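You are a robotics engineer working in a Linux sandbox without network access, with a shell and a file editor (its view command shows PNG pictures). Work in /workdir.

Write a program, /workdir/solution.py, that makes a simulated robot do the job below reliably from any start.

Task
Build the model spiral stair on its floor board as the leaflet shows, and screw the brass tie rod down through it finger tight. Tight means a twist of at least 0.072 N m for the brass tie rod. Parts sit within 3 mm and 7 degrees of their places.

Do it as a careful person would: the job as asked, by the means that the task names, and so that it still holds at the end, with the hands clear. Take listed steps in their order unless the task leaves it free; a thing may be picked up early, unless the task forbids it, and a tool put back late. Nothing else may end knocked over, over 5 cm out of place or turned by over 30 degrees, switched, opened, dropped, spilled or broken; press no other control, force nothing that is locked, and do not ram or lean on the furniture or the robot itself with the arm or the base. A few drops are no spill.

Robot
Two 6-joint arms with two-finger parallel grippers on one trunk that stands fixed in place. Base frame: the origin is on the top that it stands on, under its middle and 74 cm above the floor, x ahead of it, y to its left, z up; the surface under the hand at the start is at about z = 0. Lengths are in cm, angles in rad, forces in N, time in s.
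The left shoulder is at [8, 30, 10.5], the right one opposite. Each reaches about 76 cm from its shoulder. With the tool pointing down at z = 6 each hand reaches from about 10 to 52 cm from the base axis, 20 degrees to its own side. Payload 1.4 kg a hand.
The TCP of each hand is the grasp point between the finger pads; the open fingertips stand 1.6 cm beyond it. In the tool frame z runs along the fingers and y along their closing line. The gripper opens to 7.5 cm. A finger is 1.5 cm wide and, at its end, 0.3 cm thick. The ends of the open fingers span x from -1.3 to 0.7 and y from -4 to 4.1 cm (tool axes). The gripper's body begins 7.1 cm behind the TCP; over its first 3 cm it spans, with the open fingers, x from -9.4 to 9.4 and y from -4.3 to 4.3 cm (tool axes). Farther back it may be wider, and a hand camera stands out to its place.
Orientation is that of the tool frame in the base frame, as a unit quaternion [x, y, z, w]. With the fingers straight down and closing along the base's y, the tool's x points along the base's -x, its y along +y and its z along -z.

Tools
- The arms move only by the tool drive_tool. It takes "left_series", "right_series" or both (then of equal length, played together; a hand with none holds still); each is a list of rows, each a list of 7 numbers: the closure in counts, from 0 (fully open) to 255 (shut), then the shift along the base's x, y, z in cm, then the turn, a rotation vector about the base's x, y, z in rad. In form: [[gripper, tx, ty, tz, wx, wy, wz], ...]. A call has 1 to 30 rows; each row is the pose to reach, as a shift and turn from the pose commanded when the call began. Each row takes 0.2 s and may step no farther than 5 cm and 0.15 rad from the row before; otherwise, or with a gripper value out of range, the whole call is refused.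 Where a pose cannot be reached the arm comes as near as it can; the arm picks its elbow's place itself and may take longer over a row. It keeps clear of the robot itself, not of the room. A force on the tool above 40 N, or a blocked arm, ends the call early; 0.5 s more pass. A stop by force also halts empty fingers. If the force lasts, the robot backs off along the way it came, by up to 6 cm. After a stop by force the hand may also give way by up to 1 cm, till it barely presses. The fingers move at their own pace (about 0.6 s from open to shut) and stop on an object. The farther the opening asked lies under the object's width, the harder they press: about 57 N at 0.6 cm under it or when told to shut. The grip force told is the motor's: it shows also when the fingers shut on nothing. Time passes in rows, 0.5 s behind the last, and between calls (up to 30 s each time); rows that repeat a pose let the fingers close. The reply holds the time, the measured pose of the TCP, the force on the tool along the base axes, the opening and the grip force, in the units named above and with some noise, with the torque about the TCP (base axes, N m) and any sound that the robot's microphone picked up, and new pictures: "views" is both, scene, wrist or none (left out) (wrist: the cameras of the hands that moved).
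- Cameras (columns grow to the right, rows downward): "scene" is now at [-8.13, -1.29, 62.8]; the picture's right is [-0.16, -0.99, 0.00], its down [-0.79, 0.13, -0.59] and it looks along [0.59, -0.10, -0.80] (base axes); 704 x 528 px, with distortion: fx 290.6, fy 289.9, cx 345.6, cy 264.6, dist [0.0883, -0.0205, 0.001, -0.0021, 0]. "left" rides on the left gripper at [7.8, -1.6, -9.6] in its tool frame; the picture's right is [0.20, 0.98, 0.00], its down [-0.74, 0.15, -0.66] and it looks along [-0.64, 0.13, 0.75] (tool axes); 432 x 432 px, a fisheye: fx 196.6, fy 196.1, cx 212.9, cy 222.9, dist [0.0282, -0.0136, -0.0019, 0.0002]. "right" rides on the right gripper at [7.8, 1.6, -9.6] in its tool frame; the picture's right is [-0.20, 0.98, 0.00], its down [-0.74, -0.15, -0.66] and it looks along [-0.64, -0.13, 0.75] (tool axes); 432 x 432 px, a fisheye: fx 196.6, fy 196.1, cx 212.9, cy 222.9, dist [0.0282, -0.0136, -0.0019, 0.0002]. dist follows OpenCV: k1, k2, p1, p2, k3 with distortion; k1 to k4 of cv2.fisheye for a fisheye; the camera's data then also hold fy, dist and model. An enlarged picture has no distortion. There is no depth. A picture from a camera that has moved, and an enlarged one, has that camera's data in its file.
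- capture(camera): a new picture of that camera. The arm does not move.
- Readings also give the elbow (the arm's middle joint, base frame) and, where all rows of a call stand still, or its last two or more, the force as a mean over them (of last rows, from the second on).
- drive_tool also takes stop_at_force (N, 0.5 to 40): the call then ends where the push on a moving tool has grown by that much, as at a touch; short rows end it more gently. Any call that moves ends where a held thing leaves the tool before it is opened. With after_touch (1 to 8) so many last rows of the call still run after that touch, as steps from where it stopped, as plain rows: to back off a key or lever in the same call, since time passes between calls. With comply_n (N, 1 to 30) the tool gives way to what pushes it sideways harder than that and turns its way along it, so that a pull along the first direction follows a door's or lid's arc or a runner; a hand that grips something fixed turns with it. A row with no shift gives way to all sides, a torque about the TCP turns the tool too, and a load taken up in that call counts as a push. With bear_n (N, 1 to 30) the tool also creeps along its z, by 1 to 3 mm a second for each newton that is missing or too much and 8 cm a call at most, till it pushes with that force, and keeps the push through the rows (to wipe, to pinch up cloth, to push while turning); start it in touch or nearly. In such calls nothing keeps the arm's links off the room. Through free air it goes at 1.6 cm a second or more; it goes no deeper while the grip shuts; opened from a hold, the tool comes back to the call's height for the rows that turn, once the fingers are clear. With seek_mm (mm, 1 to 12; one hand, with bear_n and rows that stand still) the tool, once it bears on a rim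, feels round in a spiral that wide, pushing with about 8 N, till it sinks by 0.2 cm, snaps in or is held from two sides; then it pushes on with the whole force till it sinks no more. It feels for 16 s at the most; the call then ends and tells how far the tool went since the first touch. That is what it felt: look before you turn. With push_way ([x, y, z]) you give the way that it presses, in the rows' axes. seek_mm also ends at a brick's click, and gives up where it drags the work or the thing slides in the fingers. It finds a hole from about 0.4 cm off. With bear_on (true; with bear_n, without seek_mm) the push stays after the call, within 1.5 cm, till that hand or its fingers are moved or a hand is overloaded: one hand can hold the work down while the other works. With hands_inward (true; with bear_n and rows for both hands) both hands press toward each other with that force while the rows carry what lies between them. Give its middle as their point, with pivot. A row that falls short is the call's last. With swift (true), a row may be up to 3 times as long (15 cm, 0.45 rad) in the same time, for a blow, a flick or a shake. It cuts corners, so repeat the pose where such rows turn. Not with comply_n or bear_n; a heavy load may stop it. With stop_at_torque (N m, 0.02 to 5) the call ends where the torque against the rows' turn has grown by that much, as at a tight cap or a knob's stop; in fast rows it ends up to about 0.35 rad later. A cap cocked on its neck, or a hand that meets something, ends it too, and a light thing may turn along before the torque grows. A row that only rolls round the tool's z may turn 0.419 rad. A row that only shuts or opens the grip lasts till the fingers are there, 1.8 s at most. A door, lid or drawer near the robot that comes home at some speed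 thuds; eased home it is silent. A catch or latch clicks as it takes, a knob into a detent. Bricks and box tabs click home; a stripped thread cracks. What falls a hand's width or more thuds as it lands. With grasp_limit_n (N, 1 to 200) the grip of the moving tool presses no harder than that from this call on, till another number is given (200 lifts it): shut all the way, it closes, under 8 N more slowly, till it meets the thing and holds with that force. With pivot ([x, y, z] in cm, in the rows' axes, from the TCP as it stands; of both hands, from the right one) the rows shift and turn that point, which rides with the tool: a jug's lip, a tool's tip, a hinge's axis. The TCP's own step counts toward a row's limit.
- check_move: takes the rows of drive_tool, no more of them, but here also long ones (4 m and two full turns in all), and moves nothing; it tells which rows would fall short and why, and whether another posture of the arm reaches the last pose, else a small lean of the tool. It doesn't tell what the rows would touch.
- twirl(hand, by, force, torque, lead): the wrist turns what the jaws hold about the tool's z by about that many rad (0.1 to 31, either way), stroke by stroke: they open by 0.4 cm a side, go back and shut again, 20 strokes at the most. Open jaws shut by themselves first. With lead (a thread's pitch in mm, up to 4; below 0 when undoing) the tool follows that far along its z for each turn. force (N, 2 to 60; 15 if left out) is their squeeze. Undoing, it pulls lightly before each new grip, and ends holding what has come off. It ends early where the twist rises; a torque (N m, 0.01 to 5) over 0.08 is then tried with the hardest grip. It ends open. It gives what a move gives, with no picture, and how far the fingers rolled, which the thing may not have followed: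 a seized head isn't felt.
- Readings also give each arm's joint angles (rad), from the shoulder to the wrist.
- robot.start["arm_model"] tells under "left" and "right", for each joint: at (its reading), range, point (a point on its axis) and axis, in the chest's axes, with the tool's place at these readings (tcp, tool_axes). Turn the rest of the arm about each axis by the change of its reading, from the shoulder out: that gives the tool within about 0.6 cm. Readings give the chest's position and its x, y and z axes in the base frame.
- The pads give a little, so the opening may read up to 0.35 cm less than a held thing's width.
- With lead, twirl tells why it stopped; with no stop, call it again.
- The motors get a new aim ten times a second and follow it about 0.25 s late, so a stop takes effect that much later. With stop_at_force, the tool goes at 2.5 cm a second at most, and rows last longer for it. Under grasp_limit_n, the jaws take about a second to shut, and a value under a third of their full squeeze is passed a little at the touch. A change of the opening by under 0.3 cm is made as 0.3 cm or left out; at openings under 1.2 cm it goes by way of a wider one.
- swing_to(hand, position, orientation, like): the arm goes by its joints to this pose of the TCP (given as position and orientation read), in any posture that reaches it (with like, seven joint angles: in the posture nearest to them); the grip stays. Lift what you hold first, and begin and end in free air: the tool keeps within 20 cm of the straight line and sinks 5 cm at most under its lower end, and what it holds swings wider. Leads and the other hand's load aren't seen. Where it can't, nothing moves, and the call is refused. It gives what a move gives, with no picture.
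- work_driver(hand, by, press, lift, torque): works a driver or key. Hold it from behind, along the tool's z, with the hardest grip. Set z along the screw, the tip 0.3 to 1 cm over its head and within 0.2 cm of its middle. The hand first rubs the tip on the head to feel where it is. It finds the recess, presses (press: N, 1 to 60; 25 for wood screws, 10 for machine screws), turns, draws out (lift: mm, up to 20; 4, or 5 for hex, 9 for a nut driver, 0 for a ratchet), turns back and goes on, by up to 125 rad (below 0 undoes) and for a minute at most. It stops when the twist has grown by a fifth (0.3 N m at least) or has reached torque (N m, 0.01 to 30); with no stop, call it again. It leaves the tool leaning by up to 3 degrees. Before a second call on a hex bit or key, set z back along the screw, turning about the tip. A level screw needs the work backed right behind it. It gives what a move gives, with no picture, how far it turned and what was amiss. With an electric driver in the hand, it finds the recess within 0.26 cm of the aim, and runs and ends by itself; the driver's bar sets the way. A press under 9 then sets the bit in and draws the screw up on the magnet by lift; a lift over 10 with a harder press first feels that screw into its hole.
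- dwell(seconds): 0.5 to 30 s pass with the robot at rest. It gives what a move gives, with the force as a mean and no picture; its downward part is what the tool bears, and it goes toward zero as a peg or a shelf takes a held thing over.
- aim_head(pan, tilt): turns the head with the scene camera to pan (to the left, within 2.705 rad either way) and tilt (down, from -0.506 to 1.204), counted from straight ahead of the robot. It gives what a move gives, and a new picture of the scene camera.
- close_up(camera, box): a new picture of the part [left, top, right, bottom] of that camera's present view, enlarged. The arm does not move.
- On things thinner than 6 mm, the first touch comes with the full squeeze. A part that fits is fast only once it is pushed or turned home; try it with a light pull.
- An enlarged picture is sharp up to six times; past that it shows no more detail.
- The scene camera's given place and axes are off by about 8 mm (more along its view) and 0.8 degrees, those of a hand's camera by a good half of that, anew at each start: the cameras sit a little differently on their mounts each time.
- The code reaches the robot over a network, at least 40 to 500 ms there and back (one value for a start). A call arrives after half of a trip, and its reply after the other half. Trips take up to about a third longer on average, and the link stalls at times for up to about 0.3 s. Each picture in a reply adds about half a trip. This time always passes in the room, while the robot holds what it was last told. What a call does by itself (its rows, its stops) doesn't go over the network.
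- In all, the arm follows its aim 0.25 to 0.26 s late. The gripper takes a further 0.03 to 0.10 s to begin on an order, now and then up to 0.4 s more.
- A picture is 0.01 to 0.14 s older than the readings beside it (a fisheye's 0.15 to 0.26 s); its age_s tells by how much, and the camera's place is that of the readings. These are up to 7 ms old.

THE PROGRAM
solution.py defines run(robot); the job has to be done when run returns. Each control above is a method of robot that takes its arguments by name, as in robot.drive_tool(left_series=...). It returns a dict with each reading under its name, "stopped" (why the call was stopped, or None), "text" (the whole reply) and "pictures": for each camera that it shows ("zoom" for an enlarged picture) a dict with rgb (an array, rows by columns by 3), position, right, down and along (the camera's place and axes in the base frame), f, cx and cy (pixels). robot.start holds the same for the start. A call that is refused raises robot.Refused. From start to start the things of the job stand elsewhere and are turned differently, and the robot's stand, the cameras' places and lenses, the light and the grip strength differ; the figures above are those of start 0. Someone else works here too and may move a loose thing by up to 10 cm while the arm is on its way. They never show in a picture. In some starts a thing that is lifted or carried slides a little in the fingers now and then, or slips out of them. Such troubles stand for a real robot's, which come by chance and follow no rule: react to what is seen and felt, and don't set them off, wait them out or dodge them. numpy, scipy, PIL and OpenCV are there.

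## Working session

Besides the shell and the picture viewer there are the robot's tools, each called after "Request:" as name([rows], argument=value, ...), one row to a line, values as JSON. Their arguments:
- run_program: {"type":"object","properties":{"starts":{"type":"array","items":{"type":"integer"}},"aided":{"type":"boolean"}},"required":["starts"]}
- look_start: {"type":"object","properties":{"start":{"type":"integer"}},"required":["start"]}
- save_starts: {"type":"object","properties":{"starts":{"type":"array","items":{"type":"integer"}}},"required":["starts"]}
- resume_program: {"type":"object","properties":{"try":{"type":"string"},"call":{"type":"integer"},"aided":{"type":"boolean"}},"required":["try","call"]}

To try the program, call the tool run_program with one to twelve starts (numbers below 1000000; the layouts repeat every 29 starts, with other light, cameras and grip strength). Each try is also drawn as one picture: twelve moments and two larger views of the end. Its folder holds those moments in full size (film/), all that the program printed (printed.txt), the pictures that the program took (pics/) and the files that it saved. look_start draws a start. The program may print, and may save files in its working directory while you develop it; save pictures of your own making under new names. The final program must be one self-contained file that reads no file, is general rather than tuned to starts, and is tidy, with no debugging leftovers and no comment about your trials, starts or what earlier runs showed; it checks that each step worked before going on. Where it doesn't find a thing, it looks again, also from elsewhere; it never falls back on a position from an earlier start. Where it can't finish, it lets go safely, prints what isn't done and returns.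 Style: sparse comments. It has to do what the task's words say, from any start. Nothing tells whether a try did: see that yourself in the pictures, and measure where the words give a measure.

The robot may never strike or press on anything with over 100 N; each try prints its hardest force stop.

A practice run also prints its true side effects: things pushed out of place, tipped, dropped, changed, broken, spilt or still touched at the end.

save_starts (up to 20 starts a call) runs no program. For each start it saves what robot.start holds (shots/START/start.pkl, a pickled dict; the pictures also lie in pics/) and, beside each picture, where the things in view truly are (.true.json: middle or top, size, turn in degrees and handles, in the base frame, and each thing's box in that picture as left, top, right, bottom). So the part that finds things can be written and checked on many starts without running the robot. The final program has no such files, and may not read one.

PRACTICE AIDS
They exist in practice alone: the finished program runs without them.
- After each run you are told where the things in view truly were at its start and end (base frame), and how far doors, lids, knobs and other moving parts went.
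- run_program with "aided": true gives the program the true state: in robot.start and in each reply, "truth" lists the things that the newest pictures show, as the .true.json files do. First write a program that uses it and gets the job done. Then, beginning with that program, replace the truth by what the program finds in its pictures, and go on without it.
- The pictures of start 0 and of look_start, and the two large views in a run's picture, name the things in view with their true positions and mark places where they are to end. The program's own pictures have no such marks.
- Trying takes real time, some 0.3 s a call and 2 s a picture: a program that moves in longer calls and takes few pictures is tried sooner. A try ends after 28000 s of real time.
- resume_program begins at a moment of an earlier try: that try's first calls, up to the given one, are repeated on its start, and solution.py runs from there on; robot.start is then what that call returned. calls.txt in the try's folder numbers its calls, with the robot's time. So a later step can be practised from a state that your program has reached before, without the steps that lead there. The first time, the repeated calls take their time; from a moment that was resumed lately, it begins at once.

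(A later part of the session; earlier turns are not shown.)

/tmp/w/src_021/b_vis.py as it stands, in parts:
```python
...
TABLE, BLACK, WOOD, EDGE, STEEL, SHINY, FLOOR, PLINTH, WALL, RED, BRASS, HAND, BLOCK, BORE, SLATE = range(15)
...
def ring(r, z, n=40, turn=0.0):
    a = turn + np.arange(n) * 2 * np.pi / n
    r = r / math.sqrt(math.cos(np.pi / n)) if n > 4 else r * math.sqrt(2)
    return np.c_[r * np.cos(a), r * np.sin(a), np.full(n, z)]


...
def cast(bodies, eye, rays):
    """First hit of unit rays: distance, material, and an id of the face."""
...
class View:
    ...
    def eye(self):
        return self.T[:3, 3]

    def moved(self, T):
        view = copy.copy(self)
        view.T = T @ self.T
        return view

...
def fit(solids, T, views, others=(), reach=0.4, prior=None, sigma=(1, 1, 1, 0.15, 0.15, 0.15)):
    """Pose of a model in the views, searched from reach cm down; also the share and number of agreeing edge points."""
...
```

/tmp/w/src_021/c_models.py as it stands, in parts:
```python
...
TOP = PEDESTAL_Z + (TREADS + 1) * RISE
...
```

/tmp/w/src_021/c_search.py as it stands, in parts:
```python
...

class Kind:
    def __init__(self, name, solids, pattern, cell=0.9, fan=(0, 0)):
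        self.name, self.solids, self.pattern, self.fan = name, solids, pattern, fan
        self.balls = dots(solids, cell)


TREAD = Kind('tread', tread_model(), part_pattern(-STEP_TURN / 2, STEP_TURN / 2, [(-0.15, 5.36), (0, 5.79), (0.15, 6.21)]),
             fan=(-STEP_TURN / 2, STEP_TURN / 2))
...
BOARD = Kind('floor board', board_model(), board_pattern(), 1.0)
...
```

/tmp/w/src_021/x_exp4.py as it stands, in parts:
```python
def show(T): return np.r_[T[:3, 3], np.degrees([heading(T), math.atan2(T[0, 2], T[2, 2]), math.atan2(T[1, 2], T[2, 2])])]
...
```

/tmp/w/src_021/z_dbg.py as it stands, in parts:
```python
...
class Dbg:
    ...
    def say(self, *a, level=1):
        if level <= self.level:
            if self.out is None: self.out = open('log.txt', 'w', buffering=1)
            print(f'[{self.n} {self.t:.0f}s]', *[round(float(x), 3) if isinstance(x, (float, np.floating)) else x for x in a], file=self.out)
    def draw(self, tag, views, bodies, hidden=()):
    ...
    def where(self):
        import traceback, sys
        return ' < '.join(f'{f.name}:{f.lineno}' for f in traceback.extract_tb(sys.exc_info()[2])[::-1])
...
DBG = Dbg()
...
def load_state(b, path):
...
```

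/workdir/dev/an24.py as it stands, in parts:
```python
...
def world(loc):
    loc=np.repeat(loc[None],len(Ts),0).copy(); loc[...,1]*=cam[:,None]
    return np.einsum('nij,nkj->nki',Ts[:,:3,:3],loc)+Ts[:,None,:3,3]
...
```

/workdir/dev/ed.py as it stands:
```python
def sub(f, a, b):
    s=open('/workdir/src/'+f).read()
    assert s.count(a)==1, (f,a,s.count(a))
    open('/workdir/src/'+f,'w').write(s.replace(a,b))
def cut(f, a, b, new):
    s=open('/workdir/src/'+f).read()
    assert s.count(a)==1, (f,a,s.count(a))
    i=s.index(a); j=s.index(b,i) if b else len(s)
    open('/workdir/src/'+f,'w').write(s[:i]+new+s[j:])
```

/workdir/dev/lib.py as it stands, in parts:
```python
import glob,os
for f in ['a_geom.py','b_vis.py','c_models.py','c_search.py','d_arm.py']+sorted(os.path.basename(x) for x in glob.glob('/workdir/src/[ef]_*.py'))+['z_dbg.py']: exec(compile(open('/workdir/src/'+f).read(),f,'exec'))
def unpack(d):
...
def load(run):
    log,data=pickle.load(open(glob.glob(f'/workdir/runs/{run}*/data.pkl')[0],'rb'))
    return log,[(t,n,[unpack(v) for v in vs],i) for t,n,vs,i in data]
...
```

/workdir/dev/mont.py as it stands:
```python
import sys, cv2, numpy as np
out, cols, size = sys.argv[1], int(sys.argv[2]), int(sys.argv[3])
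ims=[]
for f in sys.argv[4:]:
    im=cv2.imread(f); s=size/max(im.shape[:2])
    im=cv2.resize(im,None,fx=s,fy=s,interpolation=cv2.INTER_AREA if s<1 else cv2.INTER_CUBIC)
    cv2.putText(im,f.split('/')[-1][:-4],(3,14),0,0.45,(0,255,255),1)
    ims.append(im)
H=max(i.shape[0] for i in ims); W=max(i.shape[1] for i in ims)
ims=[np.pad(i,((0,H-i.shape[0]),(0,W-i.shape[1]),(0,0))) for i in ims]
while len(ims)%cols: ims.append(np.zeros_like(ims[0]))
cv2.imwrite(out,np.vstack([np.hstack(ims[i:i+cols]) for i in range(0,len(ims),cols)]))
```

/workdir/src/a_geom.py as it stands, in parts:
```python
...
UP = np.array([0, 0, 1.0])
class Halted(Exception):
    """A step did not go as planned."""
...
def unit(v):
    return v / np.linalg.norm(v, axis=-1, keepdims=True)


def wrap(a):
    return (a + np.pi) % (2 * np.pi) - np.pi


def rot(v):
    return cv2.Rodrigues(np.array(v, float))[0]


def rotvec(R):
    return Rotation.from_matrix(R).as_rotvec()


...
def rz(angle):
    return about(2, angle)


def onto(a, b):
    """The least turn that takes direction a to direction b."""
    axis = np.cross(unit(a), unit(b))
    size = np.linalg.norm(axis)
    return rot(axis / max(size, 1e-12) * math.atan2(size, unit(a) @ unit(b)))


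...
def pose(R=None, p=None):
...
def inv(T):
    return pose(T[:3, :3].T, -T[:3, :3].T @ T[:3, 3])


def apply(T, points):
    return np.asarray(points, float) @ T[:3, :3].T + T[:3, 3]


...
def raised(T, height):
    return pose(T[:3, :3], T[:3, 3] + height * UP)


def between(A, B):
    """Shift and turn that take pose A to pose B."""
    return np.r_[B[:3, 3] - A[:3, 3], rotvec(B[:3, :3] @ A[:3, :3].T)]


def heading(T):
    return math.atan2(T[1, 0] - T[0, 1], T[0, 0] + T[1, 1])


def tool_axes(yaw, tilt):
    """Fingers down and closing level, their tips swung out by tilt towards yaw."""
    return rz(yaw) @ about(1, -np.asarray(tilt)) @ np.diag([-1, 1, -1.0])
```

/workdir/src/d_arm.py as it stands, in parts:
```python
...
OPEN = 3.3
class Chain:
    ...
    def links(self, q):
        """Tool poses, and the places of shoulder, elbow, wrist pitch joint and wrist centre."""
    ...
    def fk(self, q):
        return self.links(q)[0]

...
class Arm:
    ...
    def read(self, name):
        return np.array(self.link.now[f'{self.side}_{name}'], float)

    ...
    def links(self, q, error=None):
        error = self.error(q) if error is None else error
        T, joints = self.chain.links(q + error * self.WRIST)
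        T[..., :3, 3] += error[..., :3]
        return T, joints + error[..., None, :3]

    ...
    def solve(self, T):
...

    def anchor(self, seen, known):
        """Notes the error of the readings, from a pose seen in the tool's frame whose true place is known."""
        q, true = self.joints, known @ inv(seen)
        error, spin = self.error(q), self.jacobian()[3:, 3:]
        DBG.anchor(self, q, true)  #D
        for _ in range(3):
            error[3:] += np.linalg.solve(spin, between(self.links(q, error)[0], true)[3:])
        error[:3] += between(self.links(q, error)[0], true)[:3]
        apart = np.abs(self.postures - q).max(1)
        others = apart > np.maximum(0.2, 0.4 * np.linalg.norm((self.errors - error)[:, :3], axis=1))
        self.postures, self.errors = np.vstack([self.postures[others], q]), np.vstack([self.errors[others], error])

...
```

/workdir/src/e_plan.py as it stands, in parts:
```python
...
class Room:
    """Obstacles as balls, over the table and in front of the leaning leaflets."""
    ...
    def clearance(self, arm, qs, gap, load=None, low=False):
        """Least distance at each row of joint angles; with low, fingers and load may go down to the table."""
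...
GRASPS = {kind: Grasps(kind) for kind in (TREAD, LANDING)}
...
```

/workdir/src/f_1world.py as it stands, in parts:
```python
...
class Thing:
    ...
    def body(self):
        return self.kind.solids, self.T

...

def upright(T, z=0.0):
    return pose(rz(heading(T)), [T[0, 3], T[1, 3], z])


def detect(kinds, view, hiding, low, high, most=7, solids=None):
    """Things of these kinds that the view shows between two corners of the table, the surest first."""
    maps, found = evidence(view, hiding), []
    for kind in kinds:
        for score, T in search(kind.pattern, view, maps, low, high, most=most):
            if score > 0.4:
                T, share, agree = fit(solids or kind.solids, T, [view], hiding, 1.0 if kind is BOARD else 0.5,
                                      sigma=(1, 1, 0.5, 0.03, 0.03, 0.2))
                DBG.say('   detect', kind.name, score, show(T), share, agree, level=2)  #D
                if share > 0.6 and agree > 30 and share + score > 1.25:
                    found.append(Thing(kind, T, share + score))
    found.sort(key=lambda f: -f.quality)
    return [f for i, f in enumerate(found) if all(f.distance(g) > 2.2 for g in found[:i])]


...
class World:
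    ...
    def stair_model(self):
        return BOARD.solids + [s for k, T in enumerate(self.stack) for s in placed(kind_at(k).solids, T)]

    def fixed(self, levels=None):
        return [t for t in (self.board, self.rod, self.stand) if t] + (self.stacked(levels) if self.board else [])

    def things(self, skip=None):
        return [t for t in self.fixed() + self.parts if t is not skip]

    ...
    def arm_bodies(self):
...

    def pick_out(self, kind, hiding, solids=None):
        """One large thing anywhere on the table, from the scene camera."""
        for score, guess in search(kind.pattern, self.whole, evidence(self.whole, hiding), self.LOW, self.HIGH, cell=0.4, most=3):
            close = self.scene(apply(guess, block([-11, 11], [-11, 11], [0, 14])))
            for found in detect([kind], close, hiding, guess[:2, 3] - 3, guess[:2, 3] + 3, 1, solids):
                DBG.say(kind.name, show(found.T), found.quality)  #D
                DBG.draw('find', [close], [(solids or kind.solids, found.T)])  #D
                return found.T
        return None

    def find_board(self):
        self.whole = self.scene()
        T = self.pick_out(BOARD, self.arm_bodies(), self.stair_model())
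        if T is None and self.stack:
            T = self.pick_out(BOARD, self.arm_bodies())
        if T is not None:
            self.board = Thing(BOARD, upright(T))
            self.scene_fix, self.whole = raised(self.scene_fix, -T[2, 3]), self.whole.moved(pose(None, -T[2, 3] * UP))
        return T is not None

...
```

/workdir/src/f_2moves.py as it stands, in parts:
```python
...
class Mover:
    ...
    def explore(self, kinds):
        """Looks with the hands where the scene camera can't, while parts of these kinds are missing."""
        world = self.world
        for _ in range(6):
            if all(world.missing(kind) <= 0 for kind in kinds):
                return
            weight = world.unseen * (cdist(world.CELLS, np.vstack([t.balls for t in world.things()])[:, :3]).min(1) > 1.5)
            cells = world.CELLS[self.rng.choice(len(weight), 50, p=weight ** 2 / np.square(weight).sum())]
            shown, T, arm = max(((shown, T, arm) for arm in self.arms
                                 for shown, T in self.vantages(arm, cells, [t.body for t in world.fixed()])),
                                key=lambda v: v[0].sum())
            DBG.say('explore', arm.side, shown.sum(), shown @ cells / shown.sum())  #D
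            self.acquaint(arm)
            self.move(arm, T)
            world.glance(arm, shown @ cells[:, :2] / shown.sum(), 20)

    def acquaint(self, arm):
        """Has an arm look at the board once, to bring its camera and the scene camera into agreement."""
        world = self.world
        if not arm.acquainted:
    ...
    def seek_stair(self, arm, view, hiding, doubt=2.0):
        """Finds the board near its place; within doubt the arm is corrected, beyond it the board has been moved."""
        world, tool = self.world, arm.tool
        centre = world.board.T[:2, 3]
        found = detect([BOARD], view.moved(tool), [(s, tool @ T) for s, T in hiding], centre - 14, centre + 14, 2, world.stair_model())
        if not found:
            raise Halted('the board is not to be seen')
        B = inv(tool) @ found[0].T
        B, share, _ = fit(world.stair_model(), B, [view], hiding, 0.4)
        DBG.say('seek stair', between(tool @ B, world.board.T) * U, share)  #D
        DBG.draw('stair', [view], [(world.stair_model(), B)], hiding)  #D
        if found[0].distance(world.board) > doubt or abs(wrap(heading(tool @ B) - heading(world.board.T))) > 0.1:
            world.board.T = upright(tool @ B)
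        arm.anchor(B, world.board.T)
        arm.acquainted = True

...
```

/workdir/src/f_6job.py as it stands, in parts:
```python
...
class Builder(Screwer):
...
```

```bash
cd /workdir; grep -v "settle\|pulse\|detect" runs/023_start8/log.txt | grep "plan\|restage\|SETBACK\|BARRED\|check\|parts" | cut -c1-260 | tail -12; ls runs/023_start8/*.pkl | tail -4; cat > dev/an28.py <<'E'
exec(open('/workdir/dev/lib.py').read())
class Fake:
    Refused=RuntimeError
    def __init__(s,n): s.start=pickle.load(open(f'/workdir/shots/{n}/start.pkl','rb'))
def builder(run,state,n):
    b=Builder(Fake(n)); load_state(b,f'/workdir/runs/{run}/state_{state}.pkl'); return b
E
ls shots
```

```text
[367 444s] plan [(8, 1, 90.0), (9, 0, 4.9)]
[368 444s] restage tread [ 13.53 -24.35   0.   -34.46   0.     0.  ] inf None 501
[368 444s] SETBACK the tread is out of reach choose:1535 < step:1771 < advance:2164 < work:2201
[379 444s] parts [('l', 25.0, -35.0, 36.0), ('t', 14.0, -24.0, -34.0)]
[379 444s] plan [(8, 1, 90.0), (9, 0, 4.9)]
[380 444s] restage tread [ 13.55 -24.36   0.   -34.48   0.     0.  ] inf None 501
[380 444s] SETBACK the tread is out of reach choose:1535 < step:1771 < advance:2164 < work:2201
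[391 444s] parts [('l', 25.0, -35.0, 36.0), ('t', 14.0, -24.0, -34.0)]
[391 444s] plan [(8, 1, 90.0), (9, 0, 4.9)]
[392 444s] restage tread [ 13.53 -24.35   0.   -34.46   0.     0.  ] inf None 501
[392 444s] SETBACK the tread is out of reach choose:1535 < step:1771 < advance:2164 < work:2201
    raise Halted(f'the {parts[i].kind.name} is out of reach')
runs/023_start8/state_0356.pkl
runs/023_start8/state_0368.pkl
runs/023_start8/state_0380.pkl
runs/023_start8/state_0392.pkl
0
1
10
11
2
3
4
5
6
7
8
9
```

```bash
cd /workdir; cat > dev/an29.py <<'E'
exec(open('/workdir/dev/an28.py').read())
b=builder('023_start8','0368',8); w=b.world
p=[p for p in w.parts if p.kind is TREAD][0]
print([a.chain.base for a in b.arms], show(w.board.T), b.arms[1].chain.lo,b.arms[1].chain.hi)
G=GRASPS[TREAD].poses
for arm in b.arms:
    room=w.room(arm,w.things(p))
    qs=arm.solve(np.array([raised(p.T,h) for h in (0,3,8)])[:,None]@G)
    spare=arm.chain.spare(qs).min(0)
    print(arm.side,len(arm.barred))
    for g in np.flatnonzero(spare>0.0):
        T=p.T@G[g]
        cl=room.clearance(arm,qs[:,g],OPEN,low=True)
        far=Room(room.balls,room.back,room.bases+[0,0,0]+100)
        print(' yaw %4.0f tilt %.2f spare %.2f'%(np.degrees(math.atan2(-T[1,0],-T[0,0])),math.asin(-T[2,0]),spare[g]),cl,far.clearance(arm,qs[:,g],OPEN,low=True)) if cl.min()>-1.5 else None
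E
python3 dev/an29.py; grep -n "def \|^[a-z]" dev/an23.py | head -30
```

```text
[array([ 6.01, 30.  ,  0.  ]), array([  6.01, -30.  ,   0.  ])] [25.8  -5.33  0.    2.93  0.    0.  ] [-2.58 -1.54  0.03 -1.54  0.03 -2.06] [3.02 2.06 3.05 1.54 3.11 2.06]
left 0
 yaw -118 tilt 0.56 spare 0.16 [-0.48 -0.51 -0.58] [-0.48 -0.51 -0.58]
 yaw -106 tilt 0.56 spare 0.34 [-1.21 -1.2  -1.34] [-1.21 -1.2  -1.34]
 yaw  -58 tilt 0.56 spare 0.40 [-1.26 -1.25 -1.22] [-1.26 -1.25 -1.22]
 yaw  -46 tilt 0.56 spare 0.24 [-0.96 -0.98 -0.97] [-0.96 -0.98 -0.97]
 yaw  -34 tilt 0.70 spare 0.38 [-1.02 -1.06 -1.13] [-1.02 -1.06 -1.13]
 yaw -130 tilt 0.70 spare 0.31 [-0.43 -0.16 -0.32] [-0.43 -0.16 -0.32]
 yaw -118 tilt 0.70 spare 0.56 [-0.43  0.47  0.  ] [-0.43  0.47  0.  ]
 yaw -106 tilt 0.70 spare 0.70 [-0.43  0.24  0.11] [-0.43  0.24  0.11]
 yaw  -94 tilt 0.70 spare 0.78 [-0.43 -0.53 -0.6 ] [-0.43 -0.53 -0.6 ]
 yaw  -82 tilt 0.70 spare 0.82 [-0.92 -1.04 -1.1 ] [-0.92 -1.04 -1.1 ]
 yaw  -70 tilt 0.70 spare 0.81 [-1.16 -1.18 -1.38] [-1.16 -1.18 -1.38]
 yaw  -58 tilt 0.70 spare 0.74 [-1.1  -1.09 -1.21] [-1.1  -1.09 -1.21]
 yaw  -46 tilt 0.70 spare 0.61 [-0.91 -0.95 -0.99] [-0.91 -0.95 -0.99]
right 0
 yaw   86 tilt -0.14 spare 0.13 [-1.48 -0.13  0.97] [-1.48 -0.13  0.97]
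 yaw   98 tilt -0.14 spare 0.13 [-0.36  0.72  1.68] [-0.36  0.72  1.68]
 yaw  110 tilt -0.14 spare 0.13 [0.13 0.04 1.36] [0.13 0.04 1.36]
 yaw  122 tilt -0.14 spare 0.11 [-0.4  -0.21  1.17] [-0.4  -0.21  1.17]
 yaw  134 tilt -0.14 spare 0.10 [-0.69 -0.41  1.02] [-0.69 -0.41  1.02]
 yaw  146 tilt -0.14 spare 0.07 [-0.95 -0.94  0.48] [-0.95 -0.94  0.48]
 yaw   98 tilt -0.00 spare 0.14 [-0.25 -0.13  1.34] [-0.25 -0.13  1.34]
 yaw  110 tilt -0.00 spare 0.14 [-0.6  -0.53  1.05] [-0.6  -0.53  1.05]
 yaw  122 tilt -0.00 spare 0.11 [-0.51 -0.45  1.06] [-0.51 -0.45  1.06]
 yaw  134 tilt -0.00 spare 0.09 [-0.63 -0.57  0.94] [-0.63 -0.57  0.94]
 yaw  146 tilt -0.00 spare 0.06 [-1.12 -1.04  0.49] [-1.12 -1.04  0.49]
 yaw  -34 tilt 0.14 spare 0.13 [-0.79 -0.73  0.96] [-0.79 -0.73  0.96]
 yaw  -22 tilt 0.14 spare 0.15 [-1.06 -0.81  1.07] [-1.06 -0.81  1.07]
 yaw  -10 tilt 0.14 spare 0.18 [-0.73 -0.35  1.39] [-0.73 -0.35  1.39]
 yaw   86 tilt 0.14 spare 0.17 [-1.19 -0.83  1.33] [-1.19 -0.83  1.33]
 yaw   98 tilt 0.14 spare 0.15 [-1.21 -0.92  0.97] [-1.21 -0.92  0.97]
 yaw  110 tilt 0.14 spare 0.13 [-1.02 -0.97  0.73] [-1.02 -0.97  0.73]
 yaw  122 tilt 0.14 spare 0.10 [-0.73 -0.66  0.83] [-0.73 -0.66  0.83]
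 yaw  134 tilt 0.14 spare 0.07 [-0.79 -0.67  0.85] [-0.79 -0.67  0.85]
 yaw  146 tilt 0.14 spare 0.03 [-1.17 -0.99  0.58] [-1.17 -0.99  0.58]
 yaw  -34 tilt 0.28 spare 0.10 [-0.95 -0.92  0.7 ] [-0.95 -0.92  0.7 ]
 yaw    2 tilt 0.28 spare 0.20 [-1.46 -0.67  1.21] [-1.46 -0.67  1.21]
 yaw  110 tilt 0.28 spare 0.10 [-1.25 -1.24  0.45] [-1.25 -1.24  0.45]
 yaw  122 tilt 0.28 spare 0.06 [-0.87 -0.8   0.66] [-0.87 -0.8   0.66]
 yaw  134 tilt 0.28 spare 0.02 [-0.81 -0.64  0.86] [-0.81 -0.64  0.86]
 yaw  -58 tilt 0.28 spare 0.01 [-0.5  -0.32  1.21] [-0.5  -0.32  1.21]
 yaw  -46 tilt 0.28 spare 0.05 [-0.55 -0.45  1.02] [-0.55 -0.45  1.02]
 yaw  -34 tilt 0.42 spare 0.03 [-0.99 -0.98  0.48] [-0.99 -0.98  0.48]
1:exec(open('/workdir/dev/an20.py').read().split('def f(')[0])
2:def edgepts(P):
4:sh=hand_shape('right',3.3)[2].reshape(6,8,3)
5:def world(loc):
9:fing=np.concatenate(W[:2],1); body=np.concatenate(W[2:4],1); camp=np.concatenate(W[4:],1)
10:def box(P,x0,x1,a,z,r=0):
13:def f(x):
17:def res(x):
19:rng=np.random.default_rng(0); best=None
20:for it in range(5):
24:x=best.x; e=res(x); D=f(x)
25:print(best.cost,np.percentile(np.abs(e[bad]),[50,90,99]),e[~bad].min(),x[:6],x[6:9],x[9:14],x[14:],np.bincount(D.argmin(1)[bad]))
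26:for i in np.argsort(-np.abs(e))[:14]:
29:print(collections.Counter(r[4] for r in R).most_common(12) if (collections:=__import__('collections')) else 0)
30:for r in R:
```

```bash
cd /workdir; grep -v "settle\|pulse\|detect" runs/023_start30/log.txt | tail -32 | head -22 | cut -c1-240; cat > dev/an27.py <<'E'
exec(open('/workdir/dev/lib.py').read())
import sys
log,data=pickle.load(open(f'/workdir/runs/{sys.argv[1]}/data.pkl','rb'))
for i in range(int(sys.argv[2])-1,min(int(sys.argv[3]),len(log))):
    name,args,rep=log[i]
    side='left' if 'left_series' in args or args.get('hand')=='left' else 'right'
    a={k:((len(v),np.round(v[0],2).tolist(),np.round(v[-1],2).tolist()) if 'series' in k else np.round(v,2).tolist() if isinstance(v,list) else v) for k,v in args.items()}
    print(i+1,name,a)
    if name in('drive_tool','swing_to','check_move'):
        t=[l for l in rep['text'].split('\n') if not l.startswith(('left','right','chest','head','t:'))]
        print('    ',' | '.join(t)[:330], rep.get(side+'_position'), rep.get(side+'_finger_gap'), rep.get(side+'_contact_force'))
E
```

```text
    self.pick(arm, part, grasp)
    ~~~~~~~~~^^^^^^^^^^^^^^^^^^
  File "solution.py", line 1593, in pick
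    arm.line(part.T @ grasp)
    ~~~~~~~~^^^^^^^^^^^^^^^^
  File "solution.py", line 834, in line
    self.follow(self.path(np.vstack([self.joints, qs]), speed))
    ~~~~~~~~~~~^^^^^^^^^^^^^^^^^^^^^^^^^^^^^^^^^^^^^^^^^^^^^^^^
  File "solution.py", line 812, in follow
    self.send(np.vstack([rows, rows[-1], rows[-1]] + [qs[-1]] * rest), **options)
    ~~~~~~~~~^^^^^^^^^^^^^^^^^^^^^^^^^^^^^^^^^^^^^^^^^^^^^^^^^^^^^^^^^^^^^^^^^^^^
  File "solution.py", line 782, in send
    raise Halted(trouble)
<run_path>.Halted: the arm fell short

During handling of the above exception, another exception occurred:

Traceback (most recent call last):
  File "solution.py", line 2314, in guarded
    action(b)
    ~~~~~~^^^
  File "solution.py", line 2324, in action
```

```bash
cd /workdir; grep -v "settle\|pulse\|detect" runs/023_start30/log.txt | grep "^\[" | tail -36 | cut -c1-220
```

```text
[303 407s] CHOSE left tread [ 14.18  18.64   0.   -26.62   0.     0.  ] grasp yaw 36.0 tilt 0.42 False
[303 407s] route left 2 [[20.0, 31.0, 17.0], [14.0, 19.0, 10.0]]
[306 420s] glance innovation [-0.26  0.15  0.34  0.08 -0.44  0.29] 1 1
[310 423s] near [ 1.33  0.49 -0.3  -0.09  0.35 -0.09] 0.863
[311 425s] TEXT left hand out of reach, approached as far as the arm can: row 3 (row 3: the arm would meet the robot's body; short by 0.6 cm and 0.0 rad)
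[312 426s] SETBACK the arm fell short send:782 < follow:812 < line:834 < pick:1593 < step:1773 < advance:2164 < work:2201
[312 426s] STATE 0312
[315 433s] route left 2 [[16.0, 26.0, 16.0], [23.0, 54.0, 25.0]]
[319 438s] floor board [35.12  4.82  0.01 -5.25 -1.3   0.03] 1.632
[320 438s] stack level 4 [ 2.29  1.73  0.    0.01 -0.    0.37] 0.172 48
[321 438s] stack level 3 [-2.37  0.14 -0.    0.01 -0.02 -0.45] 0.899 225
[322 438s] rod in its stand [ 26.16  39.39  -0.31 -89.9   -1.96   0.65] 1.622
[328 438s] parts [('l', 40.0, -9.0, -90.0), ('t', 45.0, 31.0, 93.0), ('t', 33.0, 23.0, 72.0), ('t', 42.0, 25.0, -66.0), ('t', 14.0, 19.0, -27.0), ('t', 25.0, 45.0, 160.0)]
[328 438s] plan [(4, 4, 4.9), (5, 3, 4.1), (6, 5, 9.8), (7, 1, 4.7), (8, 2, 4.7), (9, 0, 30.0)]
[328 438s] CHOSE left tread [ 14.21  18.7    0.   -26.73   0.     0.  ] grasp yaw 36.0 tilt 0.42 False
[328 438s] route left 2 [[20.0, 31.0, 17.0], [14.0, 19.0, 10.0]]
[331 451s] glance innovation [ 0.13  0.19  0.05  0.27 -0.3   0.4 ] 1 1
[335 454s] near [ 0.39  0.14 -0.11 -0.19  0.31 -0.2 ] 0.899
[336 456s] TEXT left hand out of reach, approached as far as the arm can: row 3 (row 3: the arm would meet the robot's body; short by 0.6 cm and 0.0 rad)
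[337 457s] SETBACK the arm fell short send:782 < follow:812 < line:834 < pick:1593 < step:1773 < advance:2164 < work:2201
[337 457s] STATE 0337
[340 464s] route left 2 [[16.0, 26.0, 16.0], [23.0, 54.0, 25.0]]
[344 469s] floor board [35.12  4.82 -0.   -5.24 -1.3   0.03] 1.635
[345 469s] stack level 4 [2.29 1.71 0.   0.01 0.   0.69] 0.172 49
[346 469s] stack level 3 [-2.37  0.1  -0.    0.01 -0.02 -0.45] 0.901 226
[347 469s] rod in its stand [ 26.16  39.38  -0.29 -89.91  -1.96   0.63] 1.639
[353 469s] parts [('l', 40.0, -9.0, -90.0), ('t', 45.0, 31.0, 93.0), ('t', 33.0, 23.0, 72.0), ('t', 42.0, 25.0, -66.0), ('t', 14.0, 19.0, -27.0), ('t', 25.0, 45.0, 160.0)]
[353 469s] plan [(4, 4, 4.9), (5, 3, 4.1), (6, 5, 9.8), (7, 1, 4.7), (8, 2, 4.7), (9, 0, 30.0)]
[353 469s] CHOSE left tread [ 14.2   18.72   0.   -26.83   0.     0.  ] grasp yaw 36.0 tilt 0.42 False
[353 469s] route left 2 [[20.0, 31.0, 17.0], [14.0, 19.0, 10.0]]
[356 482s] glance innovation [ 0.19  0.18 -0.01  0.15 -0.12  0.37] 1 1
[360 485s] near [-0.04 -0.02 -0.05 -0.18  0.23 -0.39] 0.882
[361 487s] TEXT left hand out of reach, approached as far as the arm can: row 3 (row 3: the arm would meet the robot's body; short by 0.8 cm and 0.0 rad)
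[362 488s] SETBACK the arm fell short send:782 < follow:812 < line:834 < pick:1593 < step:1773 < advance:2164 < work:2201
[362 488s] STATE 0362
[362 488s] Traceback (most recent call last):
```

```bash
cd /workdir; grep -h -B4 "SETBACK the board is not" runs/023_start35/log.txt runs/023_start39/log.txt runs/021_start6/log.txt | cut -c1-200 | head -60
```

```text
[375 443s] route left 2 [[29.0, 33.0, 24.0], [23.0, 52.0, 24.0]]
[378 449s] restage landing [ 41.32  -9.49   0.   -99.93   0.     0.  ] 7.119 [ 16.11  -3.99   0.   -68.87   0.     0.  ] 151
[378 449s] CHOSE right landing [ 41.32  -9.49   0.   -99.93   0.     0.  ] grasp yaw 96.0 tilt 0.42 [ 16.11  -3.99   0.   -68.87   0.     0.  ]
[378 449s] route right 1 [[26.0, 12.0, 19.0]]
[381 464s] SETBACK the board is not to be seen seek_stair:1440 < acquaint:1432 < pick:1571 < step:1773 < advance:2164 < work:2201
--
[394 470s] plan [(9, 0, 30.0)]
[395 470s] restage landing [ 41.34  -9.49   0.   -99.93   0.     0.  ] 7.089 [ 12.94  -2.36   0.   -22.51   0.     0.  ] 151
[395 470s] CHOSE right landing [ 41.34  -9.49   0.   -99.93   0.     0.  ] grasp yaw 96.0 tilt 0.42 [ 12.94  -2.36   0.   -22.51   0.     0.  ]
[395 470s] route right 1 [[31.0, -0.0, 14.0]]
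[398 487s] SETBACK the board is not to be seen seek_stair:1440 < acquaint:1432 < pick:1571 < step:1773 < advance:2164 < work:2201
--
[412 493s] restage landing [ 41.34  -9.49   0.   -99.94   0.     0.  ] 7.093 [ 18.33  -2.32   0.   -25.77   0.     0.  ] 151
[412 493s] CHOSE right landing [ 41.34  -9.49   0.   -99.94   0.     0.  ] grasp yaw 96.0 tilt 0.42 [ 18.33  -2.32   0.   -25.77   0.     0.  ]
[412 493s] route right 1 [[38.0, -0.0, 14.0]]
[415 509s]    detect floor board 0.531 [ 33.64  17.37  -0.15 174.15  -1.3   -0.12] 0.235 248
[415 509s] SETBACK the board is not to be seen seek_stair:1440 < acquaint:1432 < pick:1571 < step:1773 < advance:2164 < work:2201
--
[428 515s] plan [(9, 0, 30.0)]
[429 515s] restage landing [ 41.34  -9.48   0.   -99.94   0.     0.  ] 7.106 [ 13.57  -3.36   0.   -81.04   0.     0.  ] 151
[429 515s] CHOSE right landing [ 41.34  -9.48   0.   -99.94   0.     0.  ] grasp yaw -156.0 tilt 0.42 [ 13.57  -3.36   0.   -81.04   0.     0.  ]
[429 515s] route right 2 [[26.0, -48.0, 28.0], [24.0, 12.0, 18.0]]
[433 533s] SETBACK the board is not to be seen seek_stair:1440 < acquaint:1432 < pick:1571 < step:1773 < advance:2164 < work:2201
--
[447 541s] plan [(9, 0, 30.0)]
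[448 541s] restage landing [ 41.34  -9.49   0.   -99.94   0.     0.  ] 7.088 [ 13.1   -0.92   0.   -24.06   0.     0.  ] 151
[448 541s] CHOSE right landing [ 41.34  -9.49   0.   -99.94   0.     0.  ] grasp yaw 96.0 tilt 0.42 [ 13.1   -0.92   0.   -24.06   0.     0.  ]
[448 541s] route right 1 [[22.0, 14.0, 19.0]]
[451 557s] SETBACK the board is not to be seen seek_stair:1440 < acquaint:1432 < pick:1571 < step:1773 < advance:2164 < work:2201
--
[464 564s] plan [(9, 0, 30.0)]
[465 564s] restage landing [ 41.34  -9.48   0.   -99.94   0.     0.  ] 7.13 [ 15.79  -4.48   0.   -54.33   0.     0.  ] 151
[465 564s] CHOSE right landing [ 41.34  -9.48   0.   -99.94   0.     0.  ] grasp yaw 96.0 tilt 0.42 [ 15.79  -4.48   0.   -54.33   0.     0.  ]
[465 564s] route right 1 [[23.0, 14.0, 21.0]]
[469 581s] SETBACK the board is not to be seen seek_stair:1440 < acquaint:1432 < pick:1571 < step:1773 < advance:2164 < work:2201
--
[246 317s] route left 1 [[22.0, 53.0, 25.0]]
[248 324s] route right 1 [[26.0, 6.0, 18.0]]
[251 330s]    detect floor board 0.529 [21.22 18.04  0.24 98.42  0.94 -0.53] 0.227 173
[251 330s]    detect floor board 0.512 [  21.73   20.55    0.07 -138.48   -0.23    0.07] 0.14 123
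[251 330s] SETBACK the board is not to be seen seek_stair:1440 < acquaint:1432 < pick:1571 < step:1773 < advance:2164 < work:2201
--
[327 444s] route left 2 [[30.0, 33.0, 24.0], [24.0, 52.0, 24.0]]
[329 450s] restage landing [  41.29   -9.7     0.   -101.13    0.      0.  ] 7.114 [ 14.34  -3.61   0.   -89.55   0.     0.  ] 151
[329 450s] CHOSE right landing [  41.29   -9.7     0.   -101.13    0.      0.  ] grasp yaw -156.0 tilt 0.42 [ 14.34  -3.61   0.   -89.55   0.     0.  ]
[329 450s] route right 1 [[34.0, 3.0, 18.0]]
[331 462s] SETBACK the board is not to be seen seek_stair:1426 < acquaint:1418 < pick:1558 < step:1762 < advance:2153 < work:2188
```

```bash
cd /workdir; ls runs/023_start35/pics | grep right | grep png | tail -7; grep -h "floor board \[" runs/023_start35/log.txt | tail -1; python3 dev/mont.py /tmp/w/m.png 3 500 $(ls runs/023_start35/pics/*right.png | tail -6)
```

```text
011_right.png
421_right.png
438_right.png
455_right.png
473_right.png
491_right.png
509_right.png
[455 564s] floor board [32.   14.61 -0.    2.63 -0.42  0.88] 1.579
```

View /tmp/w/m.png

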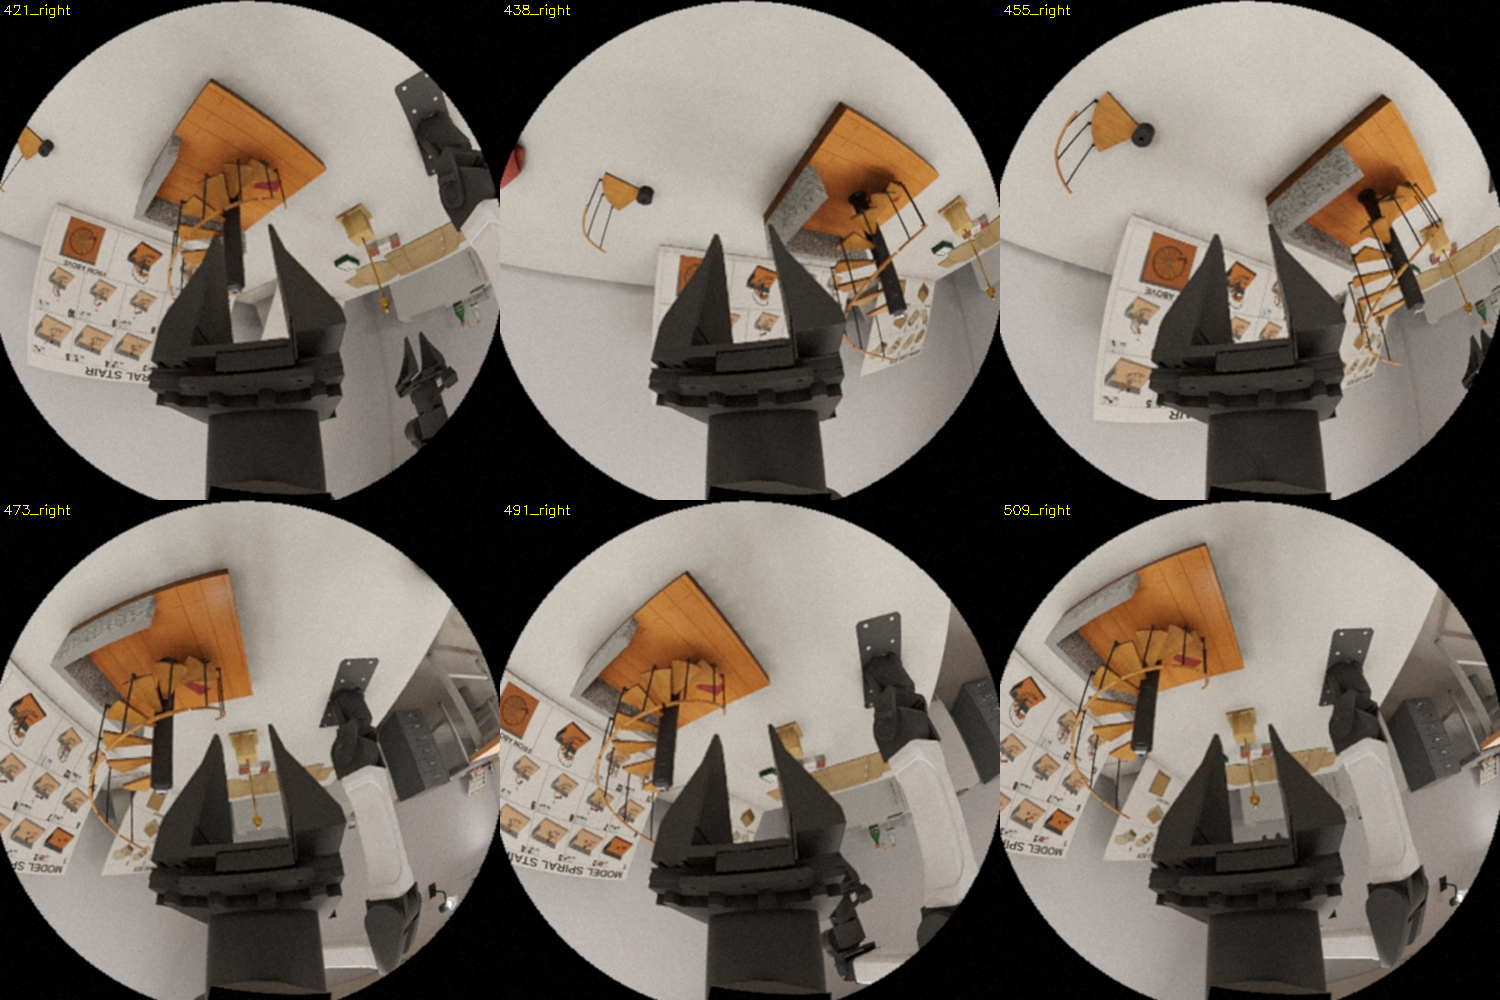

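```bash
cd /workdir; cat > /tmp/w/e1.py <<'E'
exec(open('/workdir/dev/ed.py').read())
sub('c_search.py','''class Kind:
    def __init__''','''def seen_pattern(solids, eye):
    """The pattern of the board with all that stands on it, as it shows from this place in its frame."""
    rng = np.random.default_rng(0)
    aims = np.vstack([rng.uniform([-12, -12, 0], [12, 12, 0], (500, 3)), rng.uniform([-6, -6, 2], [6, 6, TOP], (300, 3))])
    rays = unit(aims - eye)
    depth, material, _ = cast([(solids, np.eye(4))], eye, rays)
    points = np.where(np.isinf(depth)[:, None], aims, eye + rays * np.minimum(depth, 1e3)[:, None])
    groups = [('wood', 0.4, np.isin(material, (FLOOR, WOOD))), ('dark', 0.1, material == BLACK), ('red', 0.05, material == RED),
              ('wood', -0.15, material == WALL), ('wood', -0.3, np.isinf(depth) & (aims[:, 2] == 0))]
    return [(name, weight, points[chosen][:int(200 * abs(weight))]) for name, weight, chosen in groups if chosen.any()]


class Kind:
    def __init__''')
sub('f_1world.py','''def detect(kinds, view, hiding, low, high, most=7, solids=None):''','''def detect(kinds, view, hiding, low, high, most=7):''')
sub('f_1world.py','''fit(solids or kind.solids, T, [view], hiding, 1.0 if kind is BOARD else 0.5,''','''fit(kind.solids, T, [view], hiding, 1.0 if kind.name == BOARD.name else 0.5,''')
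sub('f_1world.py','''    def fixed(self, levels=None):''','''    def stair(self, view):
        """The board with its stack as one thing to search this view for."""
        kind = copy.copy(BOARD)
        kind.solids = self.stair_model()
        if self.stack:
            kind.pattern = seen_pattern(kind.solids, apply(inv(self.board.T), view.eye))
        return kind

    def fixed(self, levels=None):''')
sub('f_1world.py','''    def pick_out(self, kind, hiding, solids=None):''','''    def pick_out(self, kind, hiding):''')
sub('f_1world.py','''guess[:2, 3] + 3, 1, solids):''','''guess[:2, 3] + 3, 1):''')
sub('f_1world.py','''[(solids or kind.solids, found.T)])  #D''','''[(kind.solids, found.T)])  #D''')
sub('f_1world.py','''self.pick_out(BOARD, self.arm_bodies(), self.stair_model())''','''self.pick_out(self.stair(self.whole), self.arm_bodies())''')
sub('f_2moves.py','''        found = detect([BOARD], view.moved(tool), [(s, tool @ T) for s, T in hiding], centre - 14, centre + 14, 2, world.stair_model())''','''        found = detect([world.stair(view.moved(tool))], view.moved(tool), [(s, tool @ T) for s, T in hiding], centre - 14, centre + 14, 3)''')
E
python3 /tmp/w/e1.py; cat > dev/an30.py <<'E'
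exec(open('/workdir/dev/an28.py').read())
import re
def views(run,cam):
    log,data=pickle.load(open(f'/workdir/runs/{run}/data.pkl','rb'))
    calls=[i for i,(n,a,r) in enumerate(log) if n in('capture','close_up') and a['camera']==cam]
    files=sorted(f[:-4] for f in os.listdir(f'/workdir/runs/{run}/pics') if f.endswith('.png'))
    allp=[i for i,(n,a,r) in enumerate(log) if n in('capture','close_up','aim_head')]
    files=[f for f in files if not f.startswith('000')]
    assert len(files)==len(allp),(len(files),len(allp))
    return log,{i+1:f for i,f in zip(allp,files)}
def at(run,state,n,call,cam):
    b=builder(run,state,n); log,fs=views(run,cam)
    for _,_,r in log[:call]: b.link.now={**b.link.now,**r}
    arm=b.arms[cam=='right']
    v=pic(run,fs[call],cam).moved(arm.mount@inv(arm.chain.fk(arm.joints)))
    return b,arm,v
if __name__=='__main__' and len(sys.argv)==1:
  for run,n,cs in (('023_start35',6,(381,398,415,433,451,469)),('023_start39',10,(251,))):
    for c in cs:
        b,arm,v=at(run,f'{c:04d}',n,c,'right'); t=time.time()
        try: b.seek_stair(arm,v,[arm.body()],5)
        except Halted as e: print('FAIL',e)
        print(round(time.time()-t,1))
E
python3 dev/an30.py
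```

```text
[0 0s]    detect floor board 0.56 [33.2  17.76  1.71  1.33 -3.3  -3.94] 0.887 845
[0 0s]    detect floor board 0.488 [33.83 19.37  0.39  5.17  0.14 -2.63] 0.404 361
[0 0s]    detect floor board 0.428 [36.45 19.21  0.06 27.3   1.3   0.07] 0.264 226
[0 0s] seek stair [-12.48 -31.56 -17.32  -4.03   3.4    1.43] 0.886
0.5
[0 0s]    detect floor board 0.663 [33.46 17.2   1.52  1.72 -3.36 -2.35] 0.787 833
[0 0s]    detect floor board 0.497 [33.98 17.29 -0.53  1.26 -2.66  0.27] 0.387 383
[0 0s]    detect floor board 0.495 [34.07 19.64  0.63 11.07  0.3  -0.32] 0.347 376
[0 0s] seek stair [-14.68 -24.83 -16.55  -2.82   3.95   0.93] 0.888
0.5
[0 0s]    detect floor board 0.709 [33.63 16.92  0.93  1.68 -4.34 -2.37] 0.875 1050
[0 0s]    detect floor board 0.573 [33.63 16.92  0.93  1.67 -4.32 -2.36] 0.867 1036
[0 0s]    detect floor board 0.501 [33.6  19.89  0.06 13.23 -1.72  0.85] 0.352 356
[0 0s] seek stair [-16.35 -22.89  -9.4   -2.42   4.36   0.91] 0.861
0.5
[0 0s]    detect floor board 0.516 [32.49 17.98  1.8   1.64 -2.75 -4.28] 0.9 1147
[0 0s]    detect floor board 0.411 [33.29 19.85  0.69  8.16 -2.17 -3.64] 0.361 413
[0 0s]    detect floor board 0.401 [33.54 16.83 -0.47 16.33  0.04  0.56] 0.207 255
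[0 0s] seek stair [ -5.   -33.66 -18.17  -4.38   2.81   0.99] 0.904
0.6
[0 0s]    detect floor board 0.534 [32.57 18.16  1.14  8.19  0.29 -2.1 ] 0.372 435
[0 0s]    detect floor board 0.422 [32.87 16.6  -0.34 -8.36  0.37  0.91] 0.295 346
[0 0s]    detect floor board 0.42 [35.73 20.28  0.29 30.81  0.37 -0.31] 0.258 262
FAIL the board is not to be seen
0.4
[0 0s]    detect floor board 0.55 [32.98 18.78  0.73  7.96 -0.58 -1.95] 0.393 472
[0 0s]    detect floor board 0.533 [ 34.3   20.92  -0.1  110.58   0.74  -0.17] 0.248 258
[0 0s]    detect floor board 0.444 [35.59 21.92  0.02 28.42 -0.22 -0.86] 0.231 239
FAIL the board is not to be seen
0.4
[0 0s]    detect floor board 0.435 [ 24.6   14.52  -0.11 167.06   0.65   0.4 ] 0.233 81
[0 0s]    detect floor board 0.402 [  26.6    14.57   -0.19 -169.47   -0.16    0.42] 0.179 84
FAIL the board is not to be seen
0.2
```

```bash
cd /workdir; cat > /tmp/w/e1.py <<'E'
exec(open('/workdir/dev/ed.py').read())
cut('f_2moves.py','''        world, tool = self.world, arm.tool
        centre = world.board.T[:2, 3]''','''        arm.anchor(B, world.board.T)
        arm.acquainted''','''        world = self.world
        centre = world.board.T[:2, 3]
        for tool in arm.doubtful_tool():
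            seen = view.moved(tool)
            found = detect([world.stair(seen)], seen, [(s, tool @ T) for s, T in hiding], centre - 14, centre + 14, 3)
            if found:
                break
        else:
            raise Halted('the board is not to be seen')
        B, share, _ = fit(world.stair_model(), inv(tool) @ found[0].T, [view], hiding, 0.4)
        DBG.say('seek stair', between(arm.tool @ B, world.board.T) * U, share)  #D
        DBG.draw('stair', [view], [(world.stair_model(), B)], hiding)  #D
        place = arm.levelled(B)
        if np.linalg.norm(place[:2, 3] - centre) > doubt or abs(wrap(heading(place) - heading(world.board.T))) > 0.12:
            DBG.say('BOARD MOVED', show(world.board.T), show(place))  #D
            world.board.T = place
''')
sub('d_arm.py','''    def anchor(self, seen, known):''','''    def bent(self, turn):
        """The tool's pose if the wrist were off by this turn."""
        T, joints = self.links(self.joints)
        return pose(rot(turn), joints[3] - rot(turn) @ joints[3]) @ T

    def doubtful_tool(self):
        """The tool's pose as reckoned, and then as a bent wrist might have it."""
        return [self.bent(turn) for turn in np.vstack([np.zeros(3), ring(0.06, 0, 6), ring(0.11, 0, 10)])]

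    def levelled(self, seen):
        """Where a thing seen in the tool's frame is, given that it stands on the table."""
        return upright(self.bent(rotvec(onto((self.tool @ seen)[:3, 2], UP))) @ seen)

    def anchor(self, seen, known):''')
sub('f_1world.py','''def upright(T, z=0.0):
    return pose(rz(heading(T)), [T[0, 3], T[1, 3], z])


''','')
sub('a_geom.py','''def tool_axes(''','''def upright(T, z=0.0):
    return pose(rz(heading(T)), [T[0, 3], T[1, 3], z])


def tool_axes(''')
E
python3 /tmp/w/e1.py; python3 dev/an30.py | grep -v detect; grep -h "seek stair" runs/02[0-3]*/log.txt | cut -c1-100 | sort -k4 | awk '{print}' | head -50
```

```text
[0 0s] seek stair [-12.48 -31.56 -17.32  -4.03   3.4    1.43] 0.886
0.5
[0 0s] seek stair [-14.68 -24.83 -16.55  -2.82   3.95   0.93] 0.888
0.5
[0 0s] seek stair [-16.35 -22.89  -9.4   -2.42   4.36   0.91] 0.861
0.5
[0 0s] seek stair [ -5.   -33.66 -18.17  -4.38   2.81   0.99] 0.904
0.6
[0 0s] seek stair [ -6.58 -34.64 -18.27  -4.51   2.98   1.22] 0.91
1.4
[0 0s] seek stair [ -6.04 -35.52 -18.29  -4.41   2.3    1.06] 0.9
1.7
FAIL the board is not to be seen
2.4
[556 695s] seek stair [  5.27 -10.78   0.04  -1.4   -0.86  -0.33] 0.912
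[268 349s] seek stair [  8.13 -29.79  -8.54  -2.8    0.72   1.21] 0.882
[197 270s] seek stair [  8.24 -14.45 -11.5   -3.21   0.55   0.87] 0.79
[347 486s] seek stair [ -0.58 -28.96 -20.36  -4.33   2.76  -0.03] 0.924
[26 27s] seek stair [ -0.97 -21.17   1.75   0.23  -1.53   0.57] 0.981
[138 169s] seek stair [ -2.17 -22.15  -2.08  -0.72   0.31   0.08] 0.921
[25 29s] seek stair [ 1.87 22.78 -6.52  2.26  1.31 -3.7 ] 0.922
[194 267s] seek stair [ 16.76 -10.52  -0.84  -2.01  -4.49   0.2 ] 0.967
[25 28s] seek stair [ 2.3  22.83 -6.36  2.26  1.31 -3.67] 0.926
[26 27s] seek stair [ 2.89 -3.91 -0.52  0.99 -0.86  0.1 ] 0.974
[45 54s] seek stair [ 47.   -34.55   0.16   0.01   0.28  -0.62] 0.964
[394 542s] seek stair [ 9.02  3.74  0.85  1.73  0.65 -1.87] 0.92
[26 36s] seek stair [ 9.3   7.41  1.86  1.01 -1.26  1.83] 0.889
[121 157s] seek stair [-1.05 -5.61  0.08 -0.31 -1.05  1.04] 0.993
[25 27s] seek stair [-1.15  8.43 -0.21  0.85 -0.6   0.36] 0.965
[146 180s] seek stair [-1.38  9.36 -2.56  0.82  2.88  2.08] 0.912
[200 245s] seek stair [-12.31  12.78 -11.7    0.47   3.03  -0.12] 0.889
[26 34s] seek stair [-14.27  -5.33  -4.2   -1.14   2.43   0.23] 0.887
[25 34s] seek stair [-14.6   -4.94  -4.06  -1.14   2.41   0.3 ] 0.887
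[92 117s] seek stair [-15.2   -1.33  -2.22  -0.82  -0.4    1.2 ] 0.977
[25 31s] seek stair [-15.32   7.61  -3.1    1.67   4.86   0.56] 0.626
[146 235s] seek stair [-15.77   3.93  -1.25   0.97   2.35   1.79] 0.941
[300 392s] seek stair [-15.85  30.09   2.94   3.41  -4.58   2.61] 0.943
[37 45s] seek stair [-16.08  -4.92  -1.28  -1.14   0.16   0.78] 0.932
[25 35s] seek stair [-16.57 -14.12  -3.82  -1.72   2.02  -0.71] 0.982
[26 36s] seek stair [-16.64  -8.61   4.16   0.92  -1.18  -0.6 ] 0.851
[26 26s] seek stair [-16.68  -8.8    1.77  -1.15   0.39   1.04] 0.979
[26 26s] seek stair [-16.8   13.71  -5.32   1.88   4.19   2.13] 0.985
[25 30s] seek stair [-17.58   1.55  -2.42  -0.04   0.65   1.51] 0.874
[102 153s] seek stair [-18.49   6.61  -3.8   -0.16   2.96  -0.06] 0.893
[105 161s] seek stair [-19.39   6.11  -3.7   -0.08   2.94  -0.2 ] 0.895
[26 26s] seek stair [-2.23 -6.44 -2.37 -0.9   1.76 -0.78] 0.981
[26 33s] seek stair [-2.25  1.27  0.8   0.   -0.51 -2.45] 0.864
[25 28s] seek stair [-2.55 29.06  8.77  0.31 -2.51  5.5 ] 0.964
[230 265s] seek stair [-2.7  23.04 -8.75  2.42  2.06  0.65] 0.915
[204 254s] seek stair [-2.82 23.37 -8.8   2.54  2.01  0.64] 0.923
[104 143s] seek stair [-2.89 -6.88  0.53 -0.19 -0.49  0.98] 0.938
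[26 33s] seek stair [-20.7   21.15  -4.64   1.84   1.23  -4.05] 0.945
[99 146s] seek stair [-27.89  -2.51 -12.69   0.48   3.07  -0.77] 0.922
[25 29s] seek stair [-3.36 12.42  3.74  1.18 -1.94  0.76] 0.955
[335 439s] seek stair [-4.18 -6.26 -6.97 -2.46  1.61  2.39] 0.85
[26 27s] seek stair [-6.17 30.93 10.25  0.68 -2.37  5.58] 0.971
[116 149s] seek stair [-7.48 38.34  6.71  3.73 -3.1   1.87] 0.932
[133 173s] seek stair [-8.16 39.12  6.78  3.72 -3.05  1.95] 0.944
[26 31s] seek stair [-8.31 -2.39 -3.97 -1.1   1.33  1.77] 0.936
[25 32s] seek stair [-8.41 -2.53 -4.03 -1.08  1.3   1.84] 0.943
[26 34s] seek stair [13.76  6.91 -7.6   0.79  0.84 -1.7 ] 0.968
```

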